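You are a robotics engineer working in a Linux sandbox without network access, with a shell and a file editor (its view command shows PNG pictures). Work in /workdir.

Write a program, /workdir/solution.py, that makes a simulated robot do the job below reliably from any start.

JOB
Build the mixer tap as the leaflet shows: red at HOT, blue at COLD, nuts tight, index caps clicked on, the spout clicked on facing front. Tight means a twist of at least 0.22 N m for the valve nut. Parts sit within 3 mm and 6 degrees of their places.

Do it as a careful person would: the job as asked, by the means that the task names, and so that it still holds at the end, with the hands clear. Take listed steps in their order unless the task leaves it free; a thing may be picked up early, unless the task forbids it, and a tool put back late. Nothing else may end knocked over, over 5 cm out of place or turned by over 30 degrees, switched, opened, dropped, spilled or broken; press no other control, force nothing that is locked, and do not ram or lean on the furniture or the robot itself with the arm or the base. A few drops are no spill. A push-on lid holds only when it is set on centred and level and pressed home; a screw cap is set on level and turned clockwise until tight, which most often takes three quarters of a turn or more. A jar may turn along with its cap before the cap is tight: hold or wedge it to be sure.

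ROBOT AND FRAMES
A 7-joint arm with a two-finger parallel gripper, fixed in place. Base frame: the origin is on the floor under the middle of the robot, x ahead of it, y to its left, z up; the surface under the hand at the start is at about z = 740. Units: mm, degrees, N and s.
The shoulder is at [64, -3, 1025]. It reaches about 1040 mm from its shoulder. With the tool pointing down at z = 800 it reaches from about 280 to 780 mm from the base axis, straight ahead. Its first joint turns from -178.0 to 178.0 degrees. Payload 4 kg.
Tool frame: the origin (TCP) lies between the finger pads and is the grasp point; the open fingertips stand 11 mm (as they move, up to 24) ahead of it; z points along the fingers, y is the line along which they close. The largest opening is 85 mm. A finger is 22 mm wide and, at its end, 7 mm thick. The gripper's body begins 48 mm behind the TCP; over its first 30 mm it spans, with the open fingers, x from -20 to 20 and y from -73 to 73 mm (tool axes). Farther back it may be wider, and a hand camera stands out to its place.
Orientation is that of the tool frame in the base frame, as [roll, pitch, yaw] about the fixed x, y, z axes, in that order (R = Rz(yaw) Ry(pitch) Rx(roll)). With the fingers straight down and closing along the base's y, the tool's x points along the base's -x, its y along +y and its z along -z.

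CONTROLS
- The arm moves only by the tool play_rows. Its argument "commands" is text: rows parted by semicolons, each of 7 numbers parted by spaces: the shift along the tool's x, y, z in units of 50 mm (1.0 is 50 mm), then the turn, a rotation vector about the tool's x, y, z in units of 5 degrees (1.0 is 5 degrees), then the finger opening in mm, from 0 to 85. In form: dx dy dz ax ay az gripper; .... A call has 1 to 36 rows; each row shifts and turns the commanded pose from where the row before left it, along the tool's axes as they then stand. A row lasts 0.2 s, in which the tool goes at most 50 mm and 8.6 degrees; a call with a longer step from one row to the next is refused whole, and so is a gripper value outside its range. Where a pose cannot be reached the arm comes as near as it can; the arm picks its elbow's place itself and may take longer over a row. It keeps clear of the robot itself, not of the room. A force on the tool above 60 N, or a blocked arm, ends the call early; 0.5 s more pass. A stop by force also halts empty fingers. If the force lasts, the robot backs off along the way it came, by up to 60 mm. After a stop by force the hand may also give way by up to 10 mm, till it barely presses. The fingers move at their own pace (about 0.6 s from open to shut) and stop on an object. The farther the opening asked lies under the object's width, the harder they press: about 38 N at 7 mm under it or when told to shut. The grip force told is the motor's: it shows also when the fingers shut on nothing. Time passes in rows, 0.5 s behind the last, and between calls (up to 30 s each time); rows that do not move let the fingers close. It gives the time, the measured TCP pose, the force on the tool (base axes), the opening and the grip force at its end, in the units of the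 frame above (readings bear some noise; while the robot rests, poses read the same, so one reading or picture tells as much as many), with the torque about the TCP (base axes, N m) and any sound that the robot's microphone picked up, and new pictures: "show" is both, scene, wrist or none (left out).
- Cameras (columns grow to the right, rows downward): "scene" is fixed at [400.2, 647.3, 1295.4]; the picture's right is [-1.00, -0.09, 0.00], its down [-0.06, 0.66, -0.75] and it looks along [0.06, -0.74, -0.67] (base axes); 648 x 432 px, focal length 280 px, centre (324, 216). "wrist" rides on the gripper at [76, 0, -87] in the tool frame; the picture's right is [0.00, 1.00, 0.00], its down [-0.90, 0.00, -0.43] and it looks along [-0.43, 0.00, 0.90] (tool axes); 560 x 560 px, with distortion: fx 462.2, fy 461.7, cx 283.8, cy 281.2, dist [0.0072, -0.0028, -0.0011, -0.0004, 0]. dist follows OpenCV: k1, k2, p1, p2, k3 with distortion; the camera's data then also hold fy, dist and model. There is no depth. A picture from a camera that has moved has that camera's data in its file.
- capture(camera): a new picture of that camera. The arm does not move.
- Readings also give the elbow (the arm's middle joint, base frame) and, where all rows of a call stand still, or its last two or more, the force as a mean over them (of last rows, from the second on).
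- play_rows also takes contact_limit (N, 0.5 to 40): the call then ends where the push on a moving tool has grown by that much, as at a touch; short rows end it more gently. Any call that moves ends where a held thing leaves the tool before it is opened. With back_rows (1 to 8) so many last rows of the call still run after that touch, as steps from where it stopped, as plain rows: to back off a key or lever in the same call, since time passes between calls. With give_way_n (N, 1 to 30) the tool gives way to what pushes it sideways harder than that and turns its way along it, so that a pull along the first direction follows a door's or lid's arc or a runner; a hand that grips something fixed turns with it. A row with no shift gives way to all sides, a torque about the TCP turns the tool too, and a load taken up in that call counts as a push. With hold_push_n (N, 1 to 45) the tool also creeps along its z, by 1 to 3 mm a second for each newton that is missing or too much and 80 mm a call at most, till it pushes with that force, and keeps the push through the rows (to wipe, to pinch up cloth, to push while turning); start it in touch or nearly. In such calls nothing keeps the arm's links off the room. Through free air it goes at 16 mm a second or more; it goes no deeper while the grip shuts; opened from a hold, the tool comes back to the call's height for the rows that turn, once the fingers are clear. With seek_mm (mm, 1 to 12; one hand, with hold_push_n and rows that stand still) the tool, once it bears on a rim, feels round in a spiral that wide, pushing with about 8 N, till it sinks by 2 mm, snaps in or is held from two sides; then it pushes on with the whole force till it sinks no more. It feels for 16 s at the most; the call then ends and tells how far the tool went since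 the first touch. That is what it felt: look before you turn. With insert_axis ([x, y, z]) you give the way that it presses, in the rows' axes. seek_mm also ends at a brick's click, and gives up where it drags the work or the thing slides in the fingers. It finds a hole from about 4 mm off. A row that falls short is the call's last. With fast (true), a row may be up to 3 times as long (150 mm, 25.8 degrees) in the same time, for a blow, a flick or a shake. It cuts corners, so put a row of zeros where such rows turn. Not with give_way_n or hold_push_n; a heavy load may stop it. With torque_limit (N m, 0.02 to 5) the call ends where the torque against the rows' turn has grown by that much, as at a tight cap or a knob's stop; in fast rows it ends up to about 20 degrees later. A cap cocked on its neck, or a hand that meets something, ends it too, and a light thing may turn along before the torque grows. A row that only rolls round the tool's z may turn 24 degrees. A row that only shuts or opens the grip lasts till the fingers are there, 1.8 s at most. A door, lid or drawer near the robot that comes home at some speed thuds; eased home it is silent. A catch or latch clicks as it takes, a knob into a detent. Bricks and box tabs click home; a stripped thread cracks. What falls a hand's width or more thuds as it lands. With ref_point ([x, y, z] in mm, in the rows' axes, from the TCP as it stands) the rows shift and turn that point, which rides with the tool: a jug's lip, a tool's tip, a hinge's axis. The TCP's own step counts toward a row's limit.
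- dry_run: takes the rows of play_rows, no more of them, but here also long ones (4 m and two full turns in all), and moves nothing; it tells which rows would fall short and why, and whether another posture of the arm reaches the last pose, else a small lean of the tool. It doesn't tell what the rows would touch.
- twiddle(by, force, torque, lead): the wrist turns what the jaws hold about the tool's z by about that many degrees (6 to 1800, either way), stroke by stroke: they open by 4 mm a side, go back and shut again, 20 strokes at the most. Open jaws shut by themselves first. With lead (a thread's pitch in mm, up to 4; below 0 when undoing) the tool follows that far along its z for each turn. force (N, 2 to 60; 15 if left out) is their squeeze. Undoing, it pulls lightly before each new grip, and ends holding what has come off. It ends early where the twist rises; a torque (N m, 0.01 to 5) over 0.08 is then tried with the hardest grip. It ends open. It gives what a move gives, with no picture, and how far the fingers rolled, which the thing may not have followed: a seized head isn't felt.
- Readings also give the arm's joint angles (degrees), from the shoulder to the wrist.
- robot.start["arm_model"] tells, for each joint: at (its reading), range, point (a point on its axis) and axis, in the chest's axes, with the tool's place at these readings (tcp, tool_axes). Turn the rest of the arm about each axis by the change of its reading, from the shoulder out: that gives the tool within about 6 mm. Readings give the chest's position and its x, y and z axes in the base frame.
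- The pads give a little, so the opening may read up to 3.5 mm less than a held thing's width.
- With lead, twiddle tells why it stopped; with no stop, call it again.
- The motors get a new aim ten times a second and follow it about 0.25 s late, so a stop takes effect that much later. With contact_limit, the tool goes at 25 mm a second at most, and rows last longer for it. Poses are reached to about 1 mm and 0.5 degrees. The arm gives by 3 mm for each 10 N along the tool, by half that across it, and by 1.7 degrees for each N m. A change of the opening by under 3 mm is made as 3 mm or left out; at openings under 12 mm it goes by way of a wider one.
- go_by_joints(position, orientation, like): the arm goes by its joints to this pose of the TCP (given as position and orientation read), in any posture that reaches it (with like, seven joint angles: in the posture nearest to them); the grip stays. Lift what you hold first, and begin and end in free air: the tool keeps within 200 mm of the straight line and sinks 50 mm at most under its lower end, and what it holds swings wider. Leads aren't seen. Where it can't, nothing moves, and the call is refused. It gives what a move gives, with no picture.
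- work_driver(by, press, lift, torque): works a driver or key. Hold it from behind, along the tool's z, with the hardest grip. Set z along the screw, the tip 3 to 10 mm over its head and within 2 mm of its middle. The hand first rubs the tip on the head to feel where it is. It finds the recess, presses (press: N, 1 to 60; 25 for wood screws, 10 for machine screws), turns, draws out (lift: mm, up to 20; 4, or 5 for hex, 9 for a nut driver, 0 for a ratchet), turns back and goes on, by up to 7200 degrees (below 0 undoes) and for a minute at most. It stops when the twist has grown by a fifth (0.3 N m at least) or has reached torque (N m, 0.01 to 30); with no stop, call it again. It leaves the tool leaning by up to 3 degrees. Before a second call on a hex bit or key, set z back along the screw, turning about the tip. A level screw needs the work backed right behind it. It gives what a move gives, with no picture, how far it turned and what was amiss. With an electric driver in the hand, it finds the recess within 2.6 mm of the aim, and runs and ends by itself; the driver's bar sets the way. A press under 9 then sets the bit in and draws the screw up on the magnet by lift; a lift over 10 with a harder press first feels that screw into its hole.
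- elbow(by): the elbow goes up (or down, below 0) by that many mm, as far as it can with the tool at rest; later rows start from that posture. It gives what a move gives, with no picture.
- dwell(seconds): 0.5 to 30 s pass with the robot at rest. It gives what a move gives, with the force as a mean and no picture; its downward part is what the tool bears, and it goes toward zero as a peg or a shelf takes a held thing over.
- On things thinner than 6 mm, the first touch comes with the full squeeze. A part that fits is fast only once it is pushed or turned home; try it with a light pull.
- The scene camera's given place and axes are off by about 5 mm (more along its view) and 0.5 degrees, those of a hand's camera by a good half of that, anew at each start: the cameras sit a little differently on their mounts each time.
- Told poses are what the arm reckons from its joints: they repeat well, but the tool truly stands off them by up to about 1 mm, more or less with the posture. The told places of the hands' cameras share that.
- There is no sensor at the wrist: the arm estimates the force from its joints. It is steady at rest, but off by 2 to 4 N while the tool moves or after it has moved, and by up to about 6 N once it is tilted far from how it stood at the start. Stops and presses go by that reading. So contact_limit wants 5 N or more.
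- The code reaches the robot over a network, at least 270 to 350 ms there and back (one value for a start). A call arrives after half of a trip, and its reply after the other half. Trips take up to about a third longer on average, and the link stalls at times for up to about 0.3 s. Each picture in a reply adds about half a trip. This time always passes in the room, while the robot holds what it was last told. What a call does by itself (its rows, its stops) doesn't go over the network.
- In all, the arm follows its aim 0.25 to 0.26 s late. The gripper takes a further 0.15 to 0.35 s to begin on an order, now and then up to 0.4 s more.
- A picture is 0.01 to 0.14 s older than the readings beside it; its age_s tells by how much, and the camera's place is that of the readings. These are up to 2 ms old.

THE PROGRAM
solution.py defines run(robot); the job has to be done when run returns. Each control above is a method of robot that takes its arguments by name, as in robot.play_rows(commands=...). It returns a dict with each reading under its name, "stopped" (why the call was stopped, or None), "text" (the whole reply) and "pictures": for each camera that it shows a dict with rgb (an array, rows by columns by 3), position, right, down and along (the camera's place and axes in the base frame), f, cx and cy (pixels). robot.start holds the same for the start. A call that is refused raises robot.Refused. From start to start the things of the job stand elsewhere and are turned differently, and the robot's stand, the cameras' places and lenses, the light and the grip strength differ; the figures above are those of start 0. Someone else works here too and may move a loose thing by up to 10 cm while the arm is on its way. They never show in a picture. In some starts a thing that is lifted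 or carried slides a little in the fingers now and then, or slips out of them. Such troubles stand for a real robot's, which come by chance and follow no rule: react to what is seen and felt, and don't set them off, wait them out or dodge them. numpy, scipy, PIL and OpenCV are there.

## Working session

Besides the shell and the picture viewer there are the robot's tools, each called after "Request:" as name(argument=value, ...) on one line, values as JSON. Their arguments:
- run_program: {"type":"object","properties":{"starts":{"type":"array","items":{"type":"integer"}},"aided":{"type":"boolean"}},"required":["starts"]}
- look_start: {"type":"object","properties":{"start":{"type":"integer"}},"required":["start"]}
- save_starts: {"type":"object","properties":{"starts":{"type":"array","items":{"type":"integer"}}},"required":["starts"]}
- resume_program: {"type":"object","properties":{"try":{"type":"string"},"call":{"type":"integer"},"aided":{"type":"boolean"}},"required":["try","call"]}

Start 0 reads:
time: 0.0
position: [297.7, 349.7, 1062.9]
orientation: [179.9, -0.1, 180.0]
ft_force: [0.0, 0.0, 0.0]
wrist_torque: [0.0, 0.0, 0.0]
finger_gap: 85.0
grasp_force: 0.0
joint angles: [55.6, 15.7, 0.0, 84.9, -0.1, 79.4, 124.4]
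elbow: [128.9, 90.9, 1430.1]
chest position: [0.1, -0.2, 1024.9]
chest axes: [[1.0, 0.0, 0.0], [0.0, 1.0, 0.0], [0.0, 0.0, 1.0]]
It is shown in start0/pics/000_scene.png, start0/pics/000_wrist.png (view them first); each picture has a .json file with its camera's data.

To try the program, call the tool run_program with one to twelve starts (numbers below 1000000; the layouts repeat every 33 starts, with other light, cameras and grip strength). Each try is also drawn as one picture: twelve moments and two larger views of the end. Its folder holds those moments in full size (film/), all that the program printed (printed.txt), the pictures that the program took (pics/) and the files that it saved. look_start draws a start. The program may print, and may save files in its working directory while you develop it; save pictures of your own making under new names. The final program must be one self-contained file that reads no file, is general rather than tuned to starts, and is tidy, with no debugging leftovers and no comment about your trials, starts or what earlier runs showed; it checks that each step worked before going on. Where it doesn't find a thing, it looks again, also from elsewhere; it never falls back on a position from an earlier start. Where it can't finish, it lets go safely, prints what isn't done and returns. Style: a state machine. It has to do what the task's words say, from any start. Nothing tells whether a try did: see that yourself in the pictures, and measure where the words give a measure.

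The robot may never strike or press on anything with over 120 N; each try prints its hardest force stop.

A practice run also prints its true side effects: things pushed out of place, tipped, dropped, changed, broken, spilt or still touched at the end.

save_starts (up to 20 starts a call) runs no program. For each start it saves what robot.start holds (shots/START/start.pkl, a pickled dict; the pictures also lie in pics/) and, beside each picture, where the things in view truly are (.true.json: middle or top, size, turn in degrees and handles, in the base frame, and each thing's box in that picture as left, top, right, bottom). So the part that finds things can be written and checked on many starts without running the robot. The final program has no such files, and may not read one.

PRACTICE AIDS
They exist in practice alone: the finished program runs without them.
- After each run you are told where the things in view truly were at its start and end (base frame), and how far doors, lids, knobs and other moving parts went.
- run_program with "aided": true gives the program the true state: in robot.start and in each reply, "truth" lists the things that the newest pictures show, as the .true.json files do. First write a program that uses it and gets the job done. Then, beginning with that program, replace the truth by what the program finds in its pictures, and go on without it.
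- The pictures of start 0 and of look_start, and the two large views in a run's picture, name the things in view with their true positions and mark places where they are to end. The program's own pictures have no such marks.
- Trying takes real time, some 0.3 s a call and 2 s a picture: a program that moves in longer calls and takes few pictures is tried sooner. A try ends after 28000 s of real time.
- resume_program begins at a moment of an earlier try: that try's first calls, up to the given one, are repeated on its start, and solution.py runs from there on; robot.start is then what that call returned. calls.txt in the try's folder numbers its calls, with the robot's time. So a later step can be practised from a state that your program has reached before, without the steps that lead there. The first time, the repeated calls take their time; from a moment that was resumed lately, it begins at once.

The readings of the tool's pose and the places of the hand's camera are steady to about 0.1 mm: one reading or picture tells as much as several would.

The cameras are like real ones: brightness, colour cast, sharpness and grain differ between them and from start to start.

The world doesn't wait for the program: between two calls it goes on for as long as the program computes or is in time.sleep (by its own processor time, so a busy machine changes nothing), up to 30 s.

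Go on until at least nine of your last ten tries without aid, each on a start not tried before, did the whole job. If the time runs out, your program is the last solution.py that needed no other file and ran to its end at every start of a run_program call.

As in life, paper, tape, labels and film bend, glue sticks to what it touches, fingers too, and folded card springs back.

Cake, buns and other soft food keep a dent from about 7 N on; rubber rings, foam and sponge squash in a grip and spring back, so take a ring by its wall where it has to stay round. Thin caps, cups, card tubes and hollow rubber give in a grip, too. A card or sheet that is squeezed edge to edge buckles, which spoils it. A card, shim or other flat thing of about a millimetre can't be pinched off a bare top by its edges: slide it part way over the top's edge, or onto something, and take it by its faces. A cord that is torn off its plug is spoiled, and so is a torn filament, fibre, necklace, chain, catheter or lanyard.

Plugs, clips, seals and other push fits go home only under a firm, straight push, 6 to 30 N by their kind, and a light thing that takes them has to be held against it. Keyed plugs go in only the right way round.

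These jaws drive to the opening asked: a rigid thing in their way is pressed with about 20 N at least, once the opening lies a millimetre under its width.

```bash
cd /workdir; ls -laR . | head -50; cat start0/pics/*.json; nproc; python3 -c "import cv2, scipy, numpy; print(cv2.__version__, scipy.__version__, numpy.__version__)"
```

```text
.:
total 16
drwxr-xr-x  4 agent agent 4096 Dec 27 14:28 .
drwxr-xr-x 22 root  root  4096 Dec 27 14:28 ..
drwxr-xr-x  2 agent agent 4096 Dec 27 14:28 pics
drwxr-xr-x  3 agent agent 4096 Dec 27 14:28 start0

./pics:
total 8
drwxr-xr-x 2 agent agent 4096 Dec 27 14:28 .
drwxr-xr-x 4 agent agent 4096 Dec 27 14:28 ..

./start0:
total 12
drwxr-xr-x 3 agent agent 4096 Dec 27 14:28 .
drwxr-xr-x 4 agent agent 4096 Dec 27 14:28 ..
drwxr-xr-x 2 agent agent 4096 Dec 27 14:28 pics

./start0/pics:
total 768
drwxr-xr-x 2 agent agent   4096 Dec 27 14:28 .
drwxr-xr-x 3 agent agent   4096 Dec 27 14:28 ..
-rw-r--r-- 1 agent agent    197 Jan  1  1970 000_scene.json
-rw-r--r-- 1 agent agent 388475 Jan  1  1970 000_scene.png
-rw-r--r-- 1 agent agent    273 Jan  1  1970 000_wrist.json
-rw-r--r-- 1 agent agent 378640 Jan  1  1970 000_wrist.png
{"position": [400.2, 647.3, 1295.4], "right": [-0.9963, -0.0862, 0.0], "down": [-0.0574, 0.6639, -0.7456], "along": [0.0643, -0.7428, -0.6664], "f": 280.2, "cx": 324.0, "cy": 216.0, "age_s": 0.034}{"position": [221.0, 349.6, 1149.6], "right": [0.0007, 1.0, 0.0006], "down": [0.9032, -0.0009, 0.4293], "along": [0.4293, 0.0002, -0.9032], "f": 462.2, "cx": 283.8, "cy": 281.2, "fy": 461.7, "dist": [0.0072, -0.0028, -0.0011, -0.0004, 0], "model": "radial", "age_s": 0.017}2
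4.12.0 1.16.1 2.3.5
```

View /workdir/start0/pics/000_scene.png

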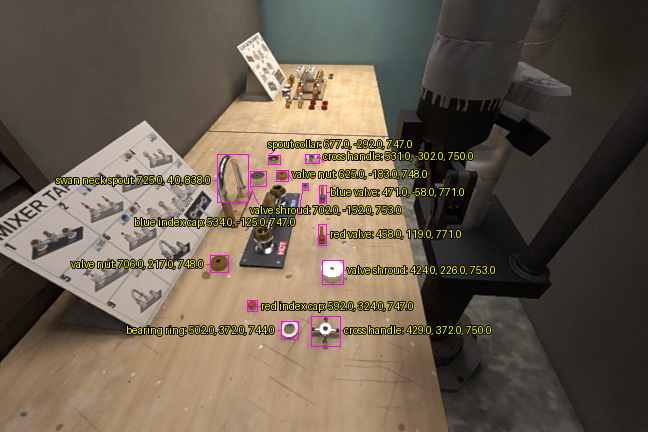

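View /workdir/start0/pics/000_wrist.png

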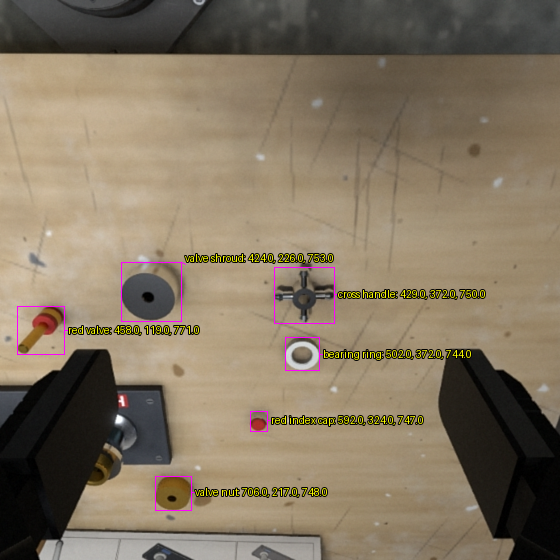

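Request:
save_starts(starts=[0,1,2,3,4,5,6,7,8,9,10,11,12,13,14,15,16,17,18,19])

```text
shots/0: start.pkl, pics/000_scene.true.json, pics/000_wrist.true.json
shots/1: start.pkl, pics/000_scene.true.json, pics/000_wrist.true.json
shots/2: start.pkl, pics/000_scene.true.json, pics/000_wrist.true.json
shots/3: start.pkl, pics/000_scene.true.json, pics/000_wrist.true.json
shots/4: start.pkl, pics/000_scene.true.json, pics/000_wrist.true.json
shots/5: start.pkl, pics/000_scene.true.json, pics/000_wrist.true.json
shots/6: start.pkl, pics/000_scene.true.json, pics/000_wrist.true.json
shots/7: start.pkl, pics/000_scene.true.json, pics/000_wrist.true.json
shots/8: start.pkl, pics/000_scene.true.json, pics/000_wrist.true.json
shots/9: start.pkl, pics/000_scene.true.json, pics/000_wrist.true.json
shots/10: start.pkl, pics/000_scene.true.json, pics/000_wrist.true.json
shots/11: start.pkl, pics/000_scene.true.json, pics/000_wrist.true.json
shots/12: start.pkl, pics/000_scene.true.json, pics/000_wrist.true.json
shots/13: start.pkl, pics/000_scene.true.json, pics/000_wrist.true.json
shots/14: start.pkl, pics/000_scene.true.json, pics/000_wrist.true.json
shots/15: start.pkl, pics/000_scene.true.json, pics/000_wrist.true.json
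shots/16: start.pkl, pics/000_scene.true.json, pics/000_wrist.true.json
shots/17: start.pkl, pics/000_scene.true.json, pics/000_wrist.true.json
shots/18: start.pkl, pics/000_scene.true.json, pics/000_wrist.true.json
shots/19: start.pkl, pics/000_scene.true.json, pics/000_wrist.true.json
```

Request:
look_start(start=1)

```text
time: 0.0
position: [459.2, -23.9, 1100.6]
orientation: [-180.0, 0.0, 180.0]
ft_force: [0.0, 0.0, 0.0]
wrist_torque: [0.0, 0.0, 0.0]
finger_gap: 85.2
grasp_force: 0.0
joint angles: [50.9, 32.9, 94.8, 84.7, -33.0, 97.0, -139.8]
elbow: [217.0, 173.9, 1375.0]
chest position: [0.0, 0.1, 1024.9]
chest axes: [[1.0, -0.0002, 0.0], [0.0002, 1.0, 0.0], [0.0, 0.0, 1.0]]
pictures: runs/002_start1/pics/000_scene.png, runs/002_start1/pics/000_wrist.png
```

```bash
cd /workdir; ls -R shots/0 runs; python3 -c "
import json,pickle
d=json.load(open('shots/0/pics/000_scene.true.json'))
print(json.dumps(d)[:6000])
s=pickle.load(open('shots/0/start.pkl','rb'))
for k,v in s.items():
    if k!='pictures': print(k,':',v)
for k,v in s['pictures'].items():
    print(k,{a:(b if a!='rgb' else b.shape) for a,b in v.items()})
"
```

```text
runs:
002_start1

runs/002_start1:
pics

runs/002_start1/pics:
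000_scene.json
000_scene.png
000_wrist.json
000_wrist.png

shots/0:
pics
start.pkl

shots/0/pics:
000_scene.json
000_scene.png
000_scene.true.json
000_wrist.json
000_wrist.png
000_wrist.true.json
{"time_s": 0.0, "things": [{"name": "red valve", "centre": [458.0, 119.0, 771.0], "size": [22.0, 22.0, 62.0], "yaw": -128.0, "tilt": 0, "foot_top_z": [740.0, 802.0], "box": [318, 224, 326, 245]}, {"name": "valve shroud", "centre": [424.0, 226.0, 753.0], "size": [50.0, 50.0, 26.0], "yaw": 11.0, "tilt": 0, "foot_top_z": [740.0, 766.0], "box": [322, 260, 343, 284]}, {"name": "cross handle", "centre": [429.0, 372.0, 750.0], "size": [58.0, 58.0, 21.0], "yaw": 91.0, "tilt": 0, "foot_top_z": [740.0, 761.0], "box": [311, 316, 340, 346]}, {"name": "blue valve", "centre": [471.0, -58.0, 771.0], "size": [22.0, 22.0, 62.0], "yaw": -66.0, "tilt": 0, "foot_top_z": [740.0, 802.0], "box": [319, 185, 326, 203]}, {"name": "valve shroud", "centre": [702.0, -152.0, 753.0], "size": [50.0, 50.0, 26.0], "yaw": 119.0, "tilt": 0, "foot_top_z": [740.0, 766.0], "box": [250, 171, 266, 186]}, {"name": "cross handle", "centre": [531.0, -302.0, 750.0], "size": [58.0, 58.0, 21.0], "yaw": -68.0, "tilt": 0, "foot_top_z": [740.0, 761.0], "box": [305, 154, 319, 163]}, {"name": "bearing ring", "centre": [502.0, 372.0, 744.0], "size": [35.0, 35.0, 9.0], "yaw": 25.0, "tilt": 0, "foot_top_z": [740.0, 749.0], "box": [281, 321, 298, 339]}, {"name": "spout collar", "centre": [677.0, -292.0, 747.0], "size": [44.0, 44.0, 14.0], "yaw": 158.0, "tilt": 0, "foot_top_z": [740.0, 754.0], "box": [268, 155, 280, 164]}, {"name": "valve nut", "centre": [706.0, 217.0, 748.0], "size": [41.0, 41.0, 16.0], "yaw": -81.0, "tilt": 0, "foot_top_z": [740.0, 756.0], "box": [210, 255, 228, 272]}, {"name": "red index cap", "centre": [592.0, 324.0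, 747.0], "size": [19.0, 19.0, 14.0], "yaw": 133.0, "tilt": 0, "foot_top_z": [740.0, 754.0], "box": [247, 300, 257, 311]}, {"name": "valve nut", "centre": [625.0, -183.0, 748.0], "size": [41.0, 41.0, 16.0], "yaw": -113.0, "tilt": 0, "foot_top_z": [740.0, 756.0], "box": [276, 170, 288, 181]}, {"name": "blue index cap", "centre": [534.0, -125.0, 747.0], "size": [19.0, 19.0, 14.0], "yaw": -47.0, "tilt": 0, "foot_top_z": [740.0, 754.0], "box": [302, 183, 308, 190]}, {"name": "swan neck spout", "centre": [725.0, 4.0, 838.0], "size": [29.0, 147.0, 172.0], "yaw": -180.0, "tilt": 0, "foot_top_z": [752.0, 924.0], "box": [217, 154, 248, 202]}]}
stopped : None
text : time: 0.0
position: [297.7, 349.7, 1062.9]
orientation: [179.9, -0.1, 180.0]
ft_force: [0.0, 0.0, 0.0]
wrist_torque: [0.0, 0.0, 0.0]
finger_gap: 85.0
grasp_force: 0.0
joint angles: [55.6, 15.7, 0.0, 84.9, -0.1, 79.4, 124.4]
elbow: [128.9, 90.9, 1430.1]
chest position: [0.1, -0.2, 1024.9]
chest axes: [[1.0, 0.0, 0.0], [0.0, 1.0, 0.0], [0.0, 0.0, 1.0]]
time : 0.0
position : [297.7, 349.7, 1062.9]
orientation : [179.9, -0.1, 180.0]
ft_force : [0.0, 0.0, 0.0]
wrist_torque : [0.0, 0.0, 0.0]
finger_gap : 85.0
grasp_force : 0.0
joint angles : [55.6, 15.7, 0.0, 84.9, -0.1, 79.4, 124.4]
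elbow : [128.9, 90.9, 1430.1]
chest position : [0.1, -0.2, 1024.9]
chest axes : [[1.0, 0.0, 0.0], [0.0, 1.0, 0.0], [0.0, 0.0, 1.0]]
arm_model : {'at': [55.58, 15.69, 0.01, 84.87, -0.1, 79.41, 124.44], 'range': [[-175.0, 175.0], [-126.0, 126.0], [-175.0, 175.0], [2.0, 145.0], [-175.0, 175.0], [-117.0, 117.0], [-175.0, 175.0]], 'point': [[60.0, 0.0, -128.4], [64.4, -3.0, 0.0], [101.8, 40.3, 202.5], [128.7, 90.8, 405.1], [239.4, 263.4, 366.9], [298.1, 349.4, 347.5], [297.8, 349.7, 180.1]], 'axis': [[0.0, 0.0, 1.0], [-0.8249, 0.5653, 0.0], [-0.1528, -0.223, -0.9628], [-0.8248, 0.5655, -0.0001], [-0.5559, -0.8108, 0.1831], [-0.8246, 0.5658, 0.0016], [0.001, -0.0014, 1.0]], 'slides': [False, False, False, False, False, False, False], 'tcp': [297.7, 349.9, 38.0], 'tool_axes': [[-1.0, 0.0003, 0.001], [0.0003, 1.0, 0.0014], [-0.001, 0.0014, -1.0]]}
scene {'position': array([ 400.2,  647.3, 1295.4]), 'right': array([-0.9963, -0.0862,  0.    ]), 'down': array([-0.0574,  0.6639, -0.7456]), 'along': array([ 0.0643, -0.7428, -0.6664]), 'f': 280.2, 'cx': 324.0, 'cy': 216.0, 'age_s': 0.034, 'rgb': (432, 648, 3)}
wrist {'position': array([ 221. ,  349.6, 1149.6]), 'right': array([7.e-04, 1.e+00, 6.e-04]), 'down': array([ 9.032e-01, -9.000e-04,  4.293e-01]), 'along': array([ 4.293e-01,  2.000e-04, -9.032e-01]), 'f': 462.2, 'cx': 283.8, 'cy': 281.2, 'fy': 461.7, 'dist': array([ 0.0072, -0.0028, -0.0011, -0.0004,  0.    ]), 'model': 'radial', 'age_s': 0.017, 'rgb': (560, 560, 3)}
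```

View /workdir/runs/002_start1/pics/000_scene.png

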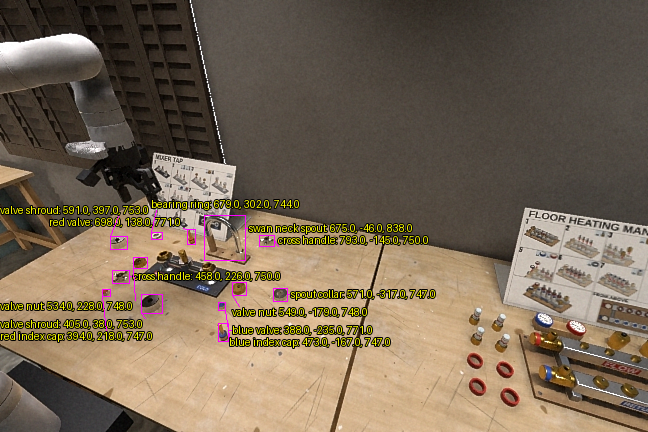

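View /workdir/runs/002_start1/pics/000_wrist.png

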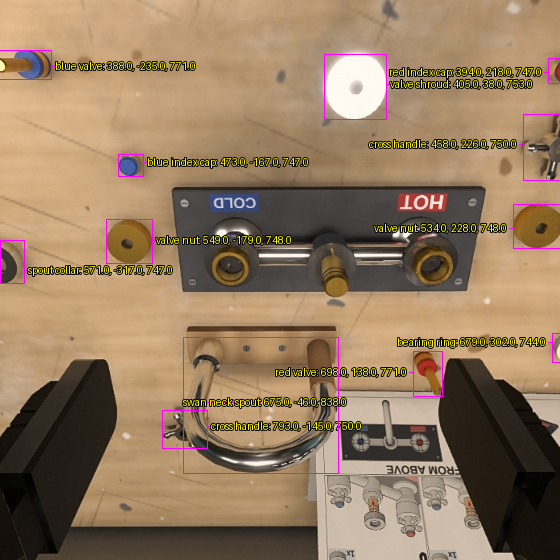

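Request:
save_starts(starts=[20,21,22,23,24,25,26,27,28,29,30,31,32,33,34])

```text
shots/20: start.pkl, pics/000_scene.true.json, pics/000_wrist.true.json
shots/21: start.pkl, pics/000_scene.true.json, pics/000_wrist.true.json
shots/22: start.pkl, pics/000_scene.true.json, pics/000_wrist.true.json
shots/23: start.pkl, pics/000_scene.true.json, pics/000_wrist.true.json
shots/24: start.pkl, pics/000_scene.true.json, pics/000_wrist.true.json
shots/25: start.pkl, pics/000_scene.true.json, pics/000_wrist.true.json
shots/26: start.pkl, pics/000_scene.true.json, pics/000_wrist.true.json
shots/27: start.pkl, pics/000_scene.true.json, pics/000_wrist.true.json
shots/28: start.pkl, pics/000_scene.true.json, pics/000_wrist.true.json
shots/29: start.pkl, pics/000_scene.true.json, pics/000_wrist.true.json
shots/30: start.pkl, pics/000_scene.true.json, pics/000_wrist.true.json
shots/31: start.pkl, pics/000_scene.true.json, pics/000_wrist.true.json
shots/32: start.pkl, pics/000_scene.true.json, pics/000_wrist.true.json
shots/33: start.pkl, pics/000_scene.true.json, pics/000_wrist.true.json
shots/34: start.pkl, pics/000_scene.true.json, pics/000_wrist.true.json
```

```bash
cd /workdir; mkdir -p dev view; cat > dev/sheet.py <<'E'
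import pickle,json,numpy as np,cv2,sys
for g,rng in enumerate([range(0,12),range(12,24),range(24,35)]):
  for cam in ['scene','wrist']:
    ims=[]
    for i in rng:
        try: s=pickle.load(open(f'shots/{i}/start.pkl','rb'))
        except: continue
        im=s['pictures'][cam]['rgb'][:,:,::-1].copy()
        if cam=='wrist': im=cv2.resize(im,(480,480))
        cv2.putText(im,str(i),(5,25),0,1,(0,255,255),2)
        ims.append(im)
    n=3 if cam=='scene' else 4
    while len(ims)%n: ims.append(ims[0]*0)
    if ims: cv2.imwrite(f'view/sheet_{cam}_{g}.png',np.vstack([np.hstack(ims[k:k+n]) for k in range(0,len(ims),n)]))
E
sleep 5; python3 dev/sheet.py; python3 -c "
import pickle,json
for i in range(35):
    s=pickle.load(open(f'shots/{i}/start.pkl','rb'))
    print(i,s['position'],s['orientation'],s['joint angles'],s['chest position'],s['pictures']['scene']['position'],s['pictures']['scene']['f'],s['pictures']['wrist']['f'])
"
```

```text
0 [297.7, 349.7, 1062.9] [179.9, -0.1, 180.0] [55.6, 15.7, 0.0, 84.9, -0.1, 79.4, 124.4] [0.1, -0.2, 1024.9] [ 400.2  647.3 1295.4] 280.2 462.2
1 [459.2, -23.9, 1100.6] [-180.0, 0.0, 180.0] [50.9, 32.9, 94.8, 84.7, -33.0, 97.0, -139.8] [0.0, 0.1, 1024.9] [  52.8 -649.  1455.2] 281.3 462.2
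2 [459.8, -20.7, 1098.8] [-179.9, 0.1, -179.9] [51.4, 33.1, 95.0, 85.0, -33.2, 96.8, -140.0] [-0.1, -0.0, 1024.7] [ 400.1 -647.2 1295.6] 271.0 462.2
3 [414.9, 198.3, 1077.9] [-180.0, 0.0, 180.0] [-1.4, 17.6, -41.9, 84.4, 11.7, 82.5, 139.3] [0.1, 0.0, 1024.7] [ 400.3 -497.5 1454.8] 260.1 462.2
4 [333.8, 174.1, 1138.9] [-180.0, 0.1, -180.0] [19.4, 1.7, -13.3, 87.8, 0.5, 90.5, 147.3] [0.0, 0.0, 1024.7] [  51.3  646.9 1296. ] 283.8 462.2
5 [447.5, -103.1, 1079.3] [180.0, -0.1, -179.9] [13.9, 13.6, 37.7, 87.1, -8.3, 82.3, -155.8] [0.0, 0.0, 1024.9] [  53.   499.7 1455.5] 248.1 462.2
6 [116.4, -357.2, 1103.5] [179.8, 0.1, 179.6] [-80.7, 6.7, 0.8, 88.7, -0.2, 84.8, -98.9] [0.1, 0.1, 1024.8] [ 398.7 -649.6 1454.5] 261.8 462.2
7 [367.2, 274.0, 1119.7] [-180.0, 0.0, 180.0] [41.4, 13.4, -0.2, 77.5, 0.1, 89.1, 138.3] [-0.1, -0.0, 1024.8] [ 220.9 -647.5 1455.3] 264.8 462.2
8 [427.4, 170.4, 1125.3] [-180.0, 0.0, -180.0] [-2.9, 16.0, -38.4, 76.8, 9.9, 90.6, 145.7] [0.2, 0.0, 1024.9] [ 400.7 -497.6 1294.8] 217.2 462.2
9 [456.8, -74.3, 1035.0] [180.0, 0.0, 179.9] [17.7, 15.4, 37.3, 93.4, -9.6, 74.5, -158.9] [0.2, -0.0, 1024.7] [ 221.1  497.7 1294.8] 301.7 462.2
10 [430.7, 160.7, 1122.1] [-179.9, 0.0, -180.0] [-4.5, 15.9, -38.6, 77.4, 9.9, 90.1, 147.0] [-0.1, -0.1, 1024.7] [ 401.3 -497.7 1295.4] 242.8 462.2
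11 [477.3, 238.5, 1078.3] [-180.0, 0.0, 179.9] [16.2, 25.2, -22.4, 70.2, 9.3, 86.4, 142.7] [0.2, -0.1, 1024.9] [  64.1  497.2 1290.4] 278.6 462.2
12 [439.3, -43.3, 1110.3] [-180.0, 0.1, 179.9] [116.7, -36.2, 80.6, 86.1, 36.1, 98.6, 147.9] [-0.1, -0.1, 1024.8] [  52.1 -647.9 1455.3] 288.7 462.2
13 [270.7, -370.9, 1091.1] [179.8, -0.1, 179.9] [-45.8, 16.0, 20.4, 79.9, -5.5, 85.3, -114.1] [0.0, -0.0, 1024.7] [  52.6  498.9 1455.1] 242.0 462.2
14 [459.9, -10.4, 1056.0] [-180.0, 0.0, -179.9] [53.2, 35.5, 94.1, 91.7, -35.4, 90.9, -138.8] [0.1, -0.0, 1024.7] [ 222.1 -649.  1454.6] 279.4 462.2
15 [361.4, 101.6, 1139.6] [-179.9, -0.1, -179.9] [118.8, -19.4, 76.2, 90.4, 18.9, 94.3, 138.1] [0.0, -0.2, 1024.7] [ 401.  -497.5 1294.9] 251.3 462.2
16 [456.8, -66.5, 1109.6] [-180.0, 0.0, -180.0] [13.4, 12.6, 30.1, 81.8, -6.3, 87.3, -163.5] [-0.0, 0.0, 1024.7] [ 401.9  497.9 1295.6] 242.0 462.2
17 [459.6, 23.5, 1118.1] [-180.0, 0.1, 180.0] [129.5, -31.6, 90.6, 81.6, 31.8, 96.8, 145.4] [-0.1, -0.1, 1024.8] [ 222.1 -498.4 1455.3] 262.7 462.2
18 [452.7, -82.0, 1096.8] [180.0, 0.0, 180.0] [16.6, 13.1, 37.3, 84.4, -7.9, 85.2, -159.4] [-0.1, 0.0, 1024.9] [ 400.7 -498.  1454.4] 296.6 462.2
19 [458.2, 35.1, 1059.5] [-179.9, -0.1, 180.0] [-41.0, 26.5, -70.1, 88.0, 25.0, 83.2, 149.9] [0.1, -0.1, 1025.0] [ 399.8  497.6 1295.2] 282.8 462.2
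20 [459.3, -10.3, 1075.6] [180.0, 0.0, -180.0] [53.2, 33.4, 93.5, 88.8, -33.5, 93.0, -141.0] [0.0, -0.1, 1024.9] [ 220.8 -647.7 1454.7] 310.5 462.2
21 [297.8, 298.0, 1131.0] [179.9, 0.0, 179.8] [49.8, 9.1, -1.6, 80.9, 0.1, 89.9, 128.5] [0.0, -0.2, 1024.8] [ 220.9 -497.7 1454.7] 278.2 462.2
22 [428.7, -39.9, 1137.4] [179.9, 0.1, -179.9] [115.1, -33.0, 79.6, 83.0, 33.2, 101.4, 150.1] [-0.0, -0.0, 1024.7] [ 222.6  498.8 1455.2] 275.4 462.2
23 [400.2, -316.8, 1131.8] [-179.9, 0.0, -180.0] [-33.1, 21.1, 16.3, 65.1, -5.8, 94.5, -132.1] [-0.0, -0.0, 1024.9] [ 221.2  647.1 1295.7] 311.7 462.2
24 [447.8, -104.7, 1047.9] [-180.0, 0.0, -180.0] [16.3, 15.0, 41.3, 92.0, -10.2, 76.8, -153.7] [0.0, -0.1, 1024.7] [ 224.2  647.5 1453. ] 263.4 462.2
25 [335.3, 314.9, 1051.1] [180.0, 0.0, 179.9] [49.1, 15.4, 0.7, 87.5, -0.2, 77.2, 131.5] [-0.0, -0.1, 1024.8] [ 400.9 -497.5 1295. ] 254.2 462.2
26 [452.0, -84.7, 1059.8] [-180.0, 0.0, 180.0] [17.7, 14.2, 39.1, 90.2, -9.1, 78.8, -157.7] [-0.1, -0.2, 1025.1] [  51.1 -497.5 1295.5] 267.7 462.2
27 [386.9, -218.7, 1139.5] [-180.0, 0.0, 180.0] [-13.3, 11.0, 26.5, 77.8, -4.9, 92.3, -140.8] [0.1, 0.0, 1024.9] [  52.2  647.9 1455.9] 307.4 462.2
28 [375.4, -23.5, 1135.5] [-179.9, 0.0, 179.9] [-118.0, -28.9, -70.8, 88.4, -27.6, 100.5, -135.9] [-0.0, 0.1, 1024.7] [  51.5 -647.3 1455.5] 313.8 462.2
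29 [455.8, 81.5, 1057.1] [179.9, 0.0, -180.0] [-36.6, 34.1, -81.8, 87.6, 33.7, 87.4, 134.8] [-0.1, 0.1, 1024.6] [  52.4 -498.4 1295.8] 294.0 462.2
30 [392.3, 327.6, 1030.6] [-180.0, 0.0, 180.0] [40.4, 22.8, -6.0, 80.9, 2.4, 76.5, 133.4] [-0.1, -0.0, 1024.7] [  51.8 -647.4 1296.2] 314.0 462.2
31 [432.5, -155.4, 1119.1] [-180.0, 0.1, 179.9] [0.9, 12.8, 31.3, 79.9, -6.6, 89.1, -150.2] [-0.1, -0.1, 1024.9] [ 401.5 -498.  1294.7] 271.1 462.2
32 [-42.5, -373.8, 1115.7] [180.0, 0.0, 179.9] [-103.9, 10.0, 2.0, 82.5, -0.4, 87.5, -74.1] [0.1, 0.2, 1024.7] [  50.1 -649.1 1454.3] 246.4 462.2
33 [447.8, -104.0, 1114.0] [-180.0, 0.0, -179.9] [12.4, 13.0, 36.3, 81.3, -7.6, 88.2, -156.5] [-0.0, 0.1, 1024.7] [ 221.3 -647.4 1455.6] 285.9 462.2
34 [447.0, -210.3, 1079.4] [-180.0, 0.1, -180.0] [-2.0, 19.6, 39.1, 80.0, -12.3, 84.6, -139.4] [0.1, -0.0, 1024.9] [ 221.5  498.2 1454.6] 286.0 462.2
```

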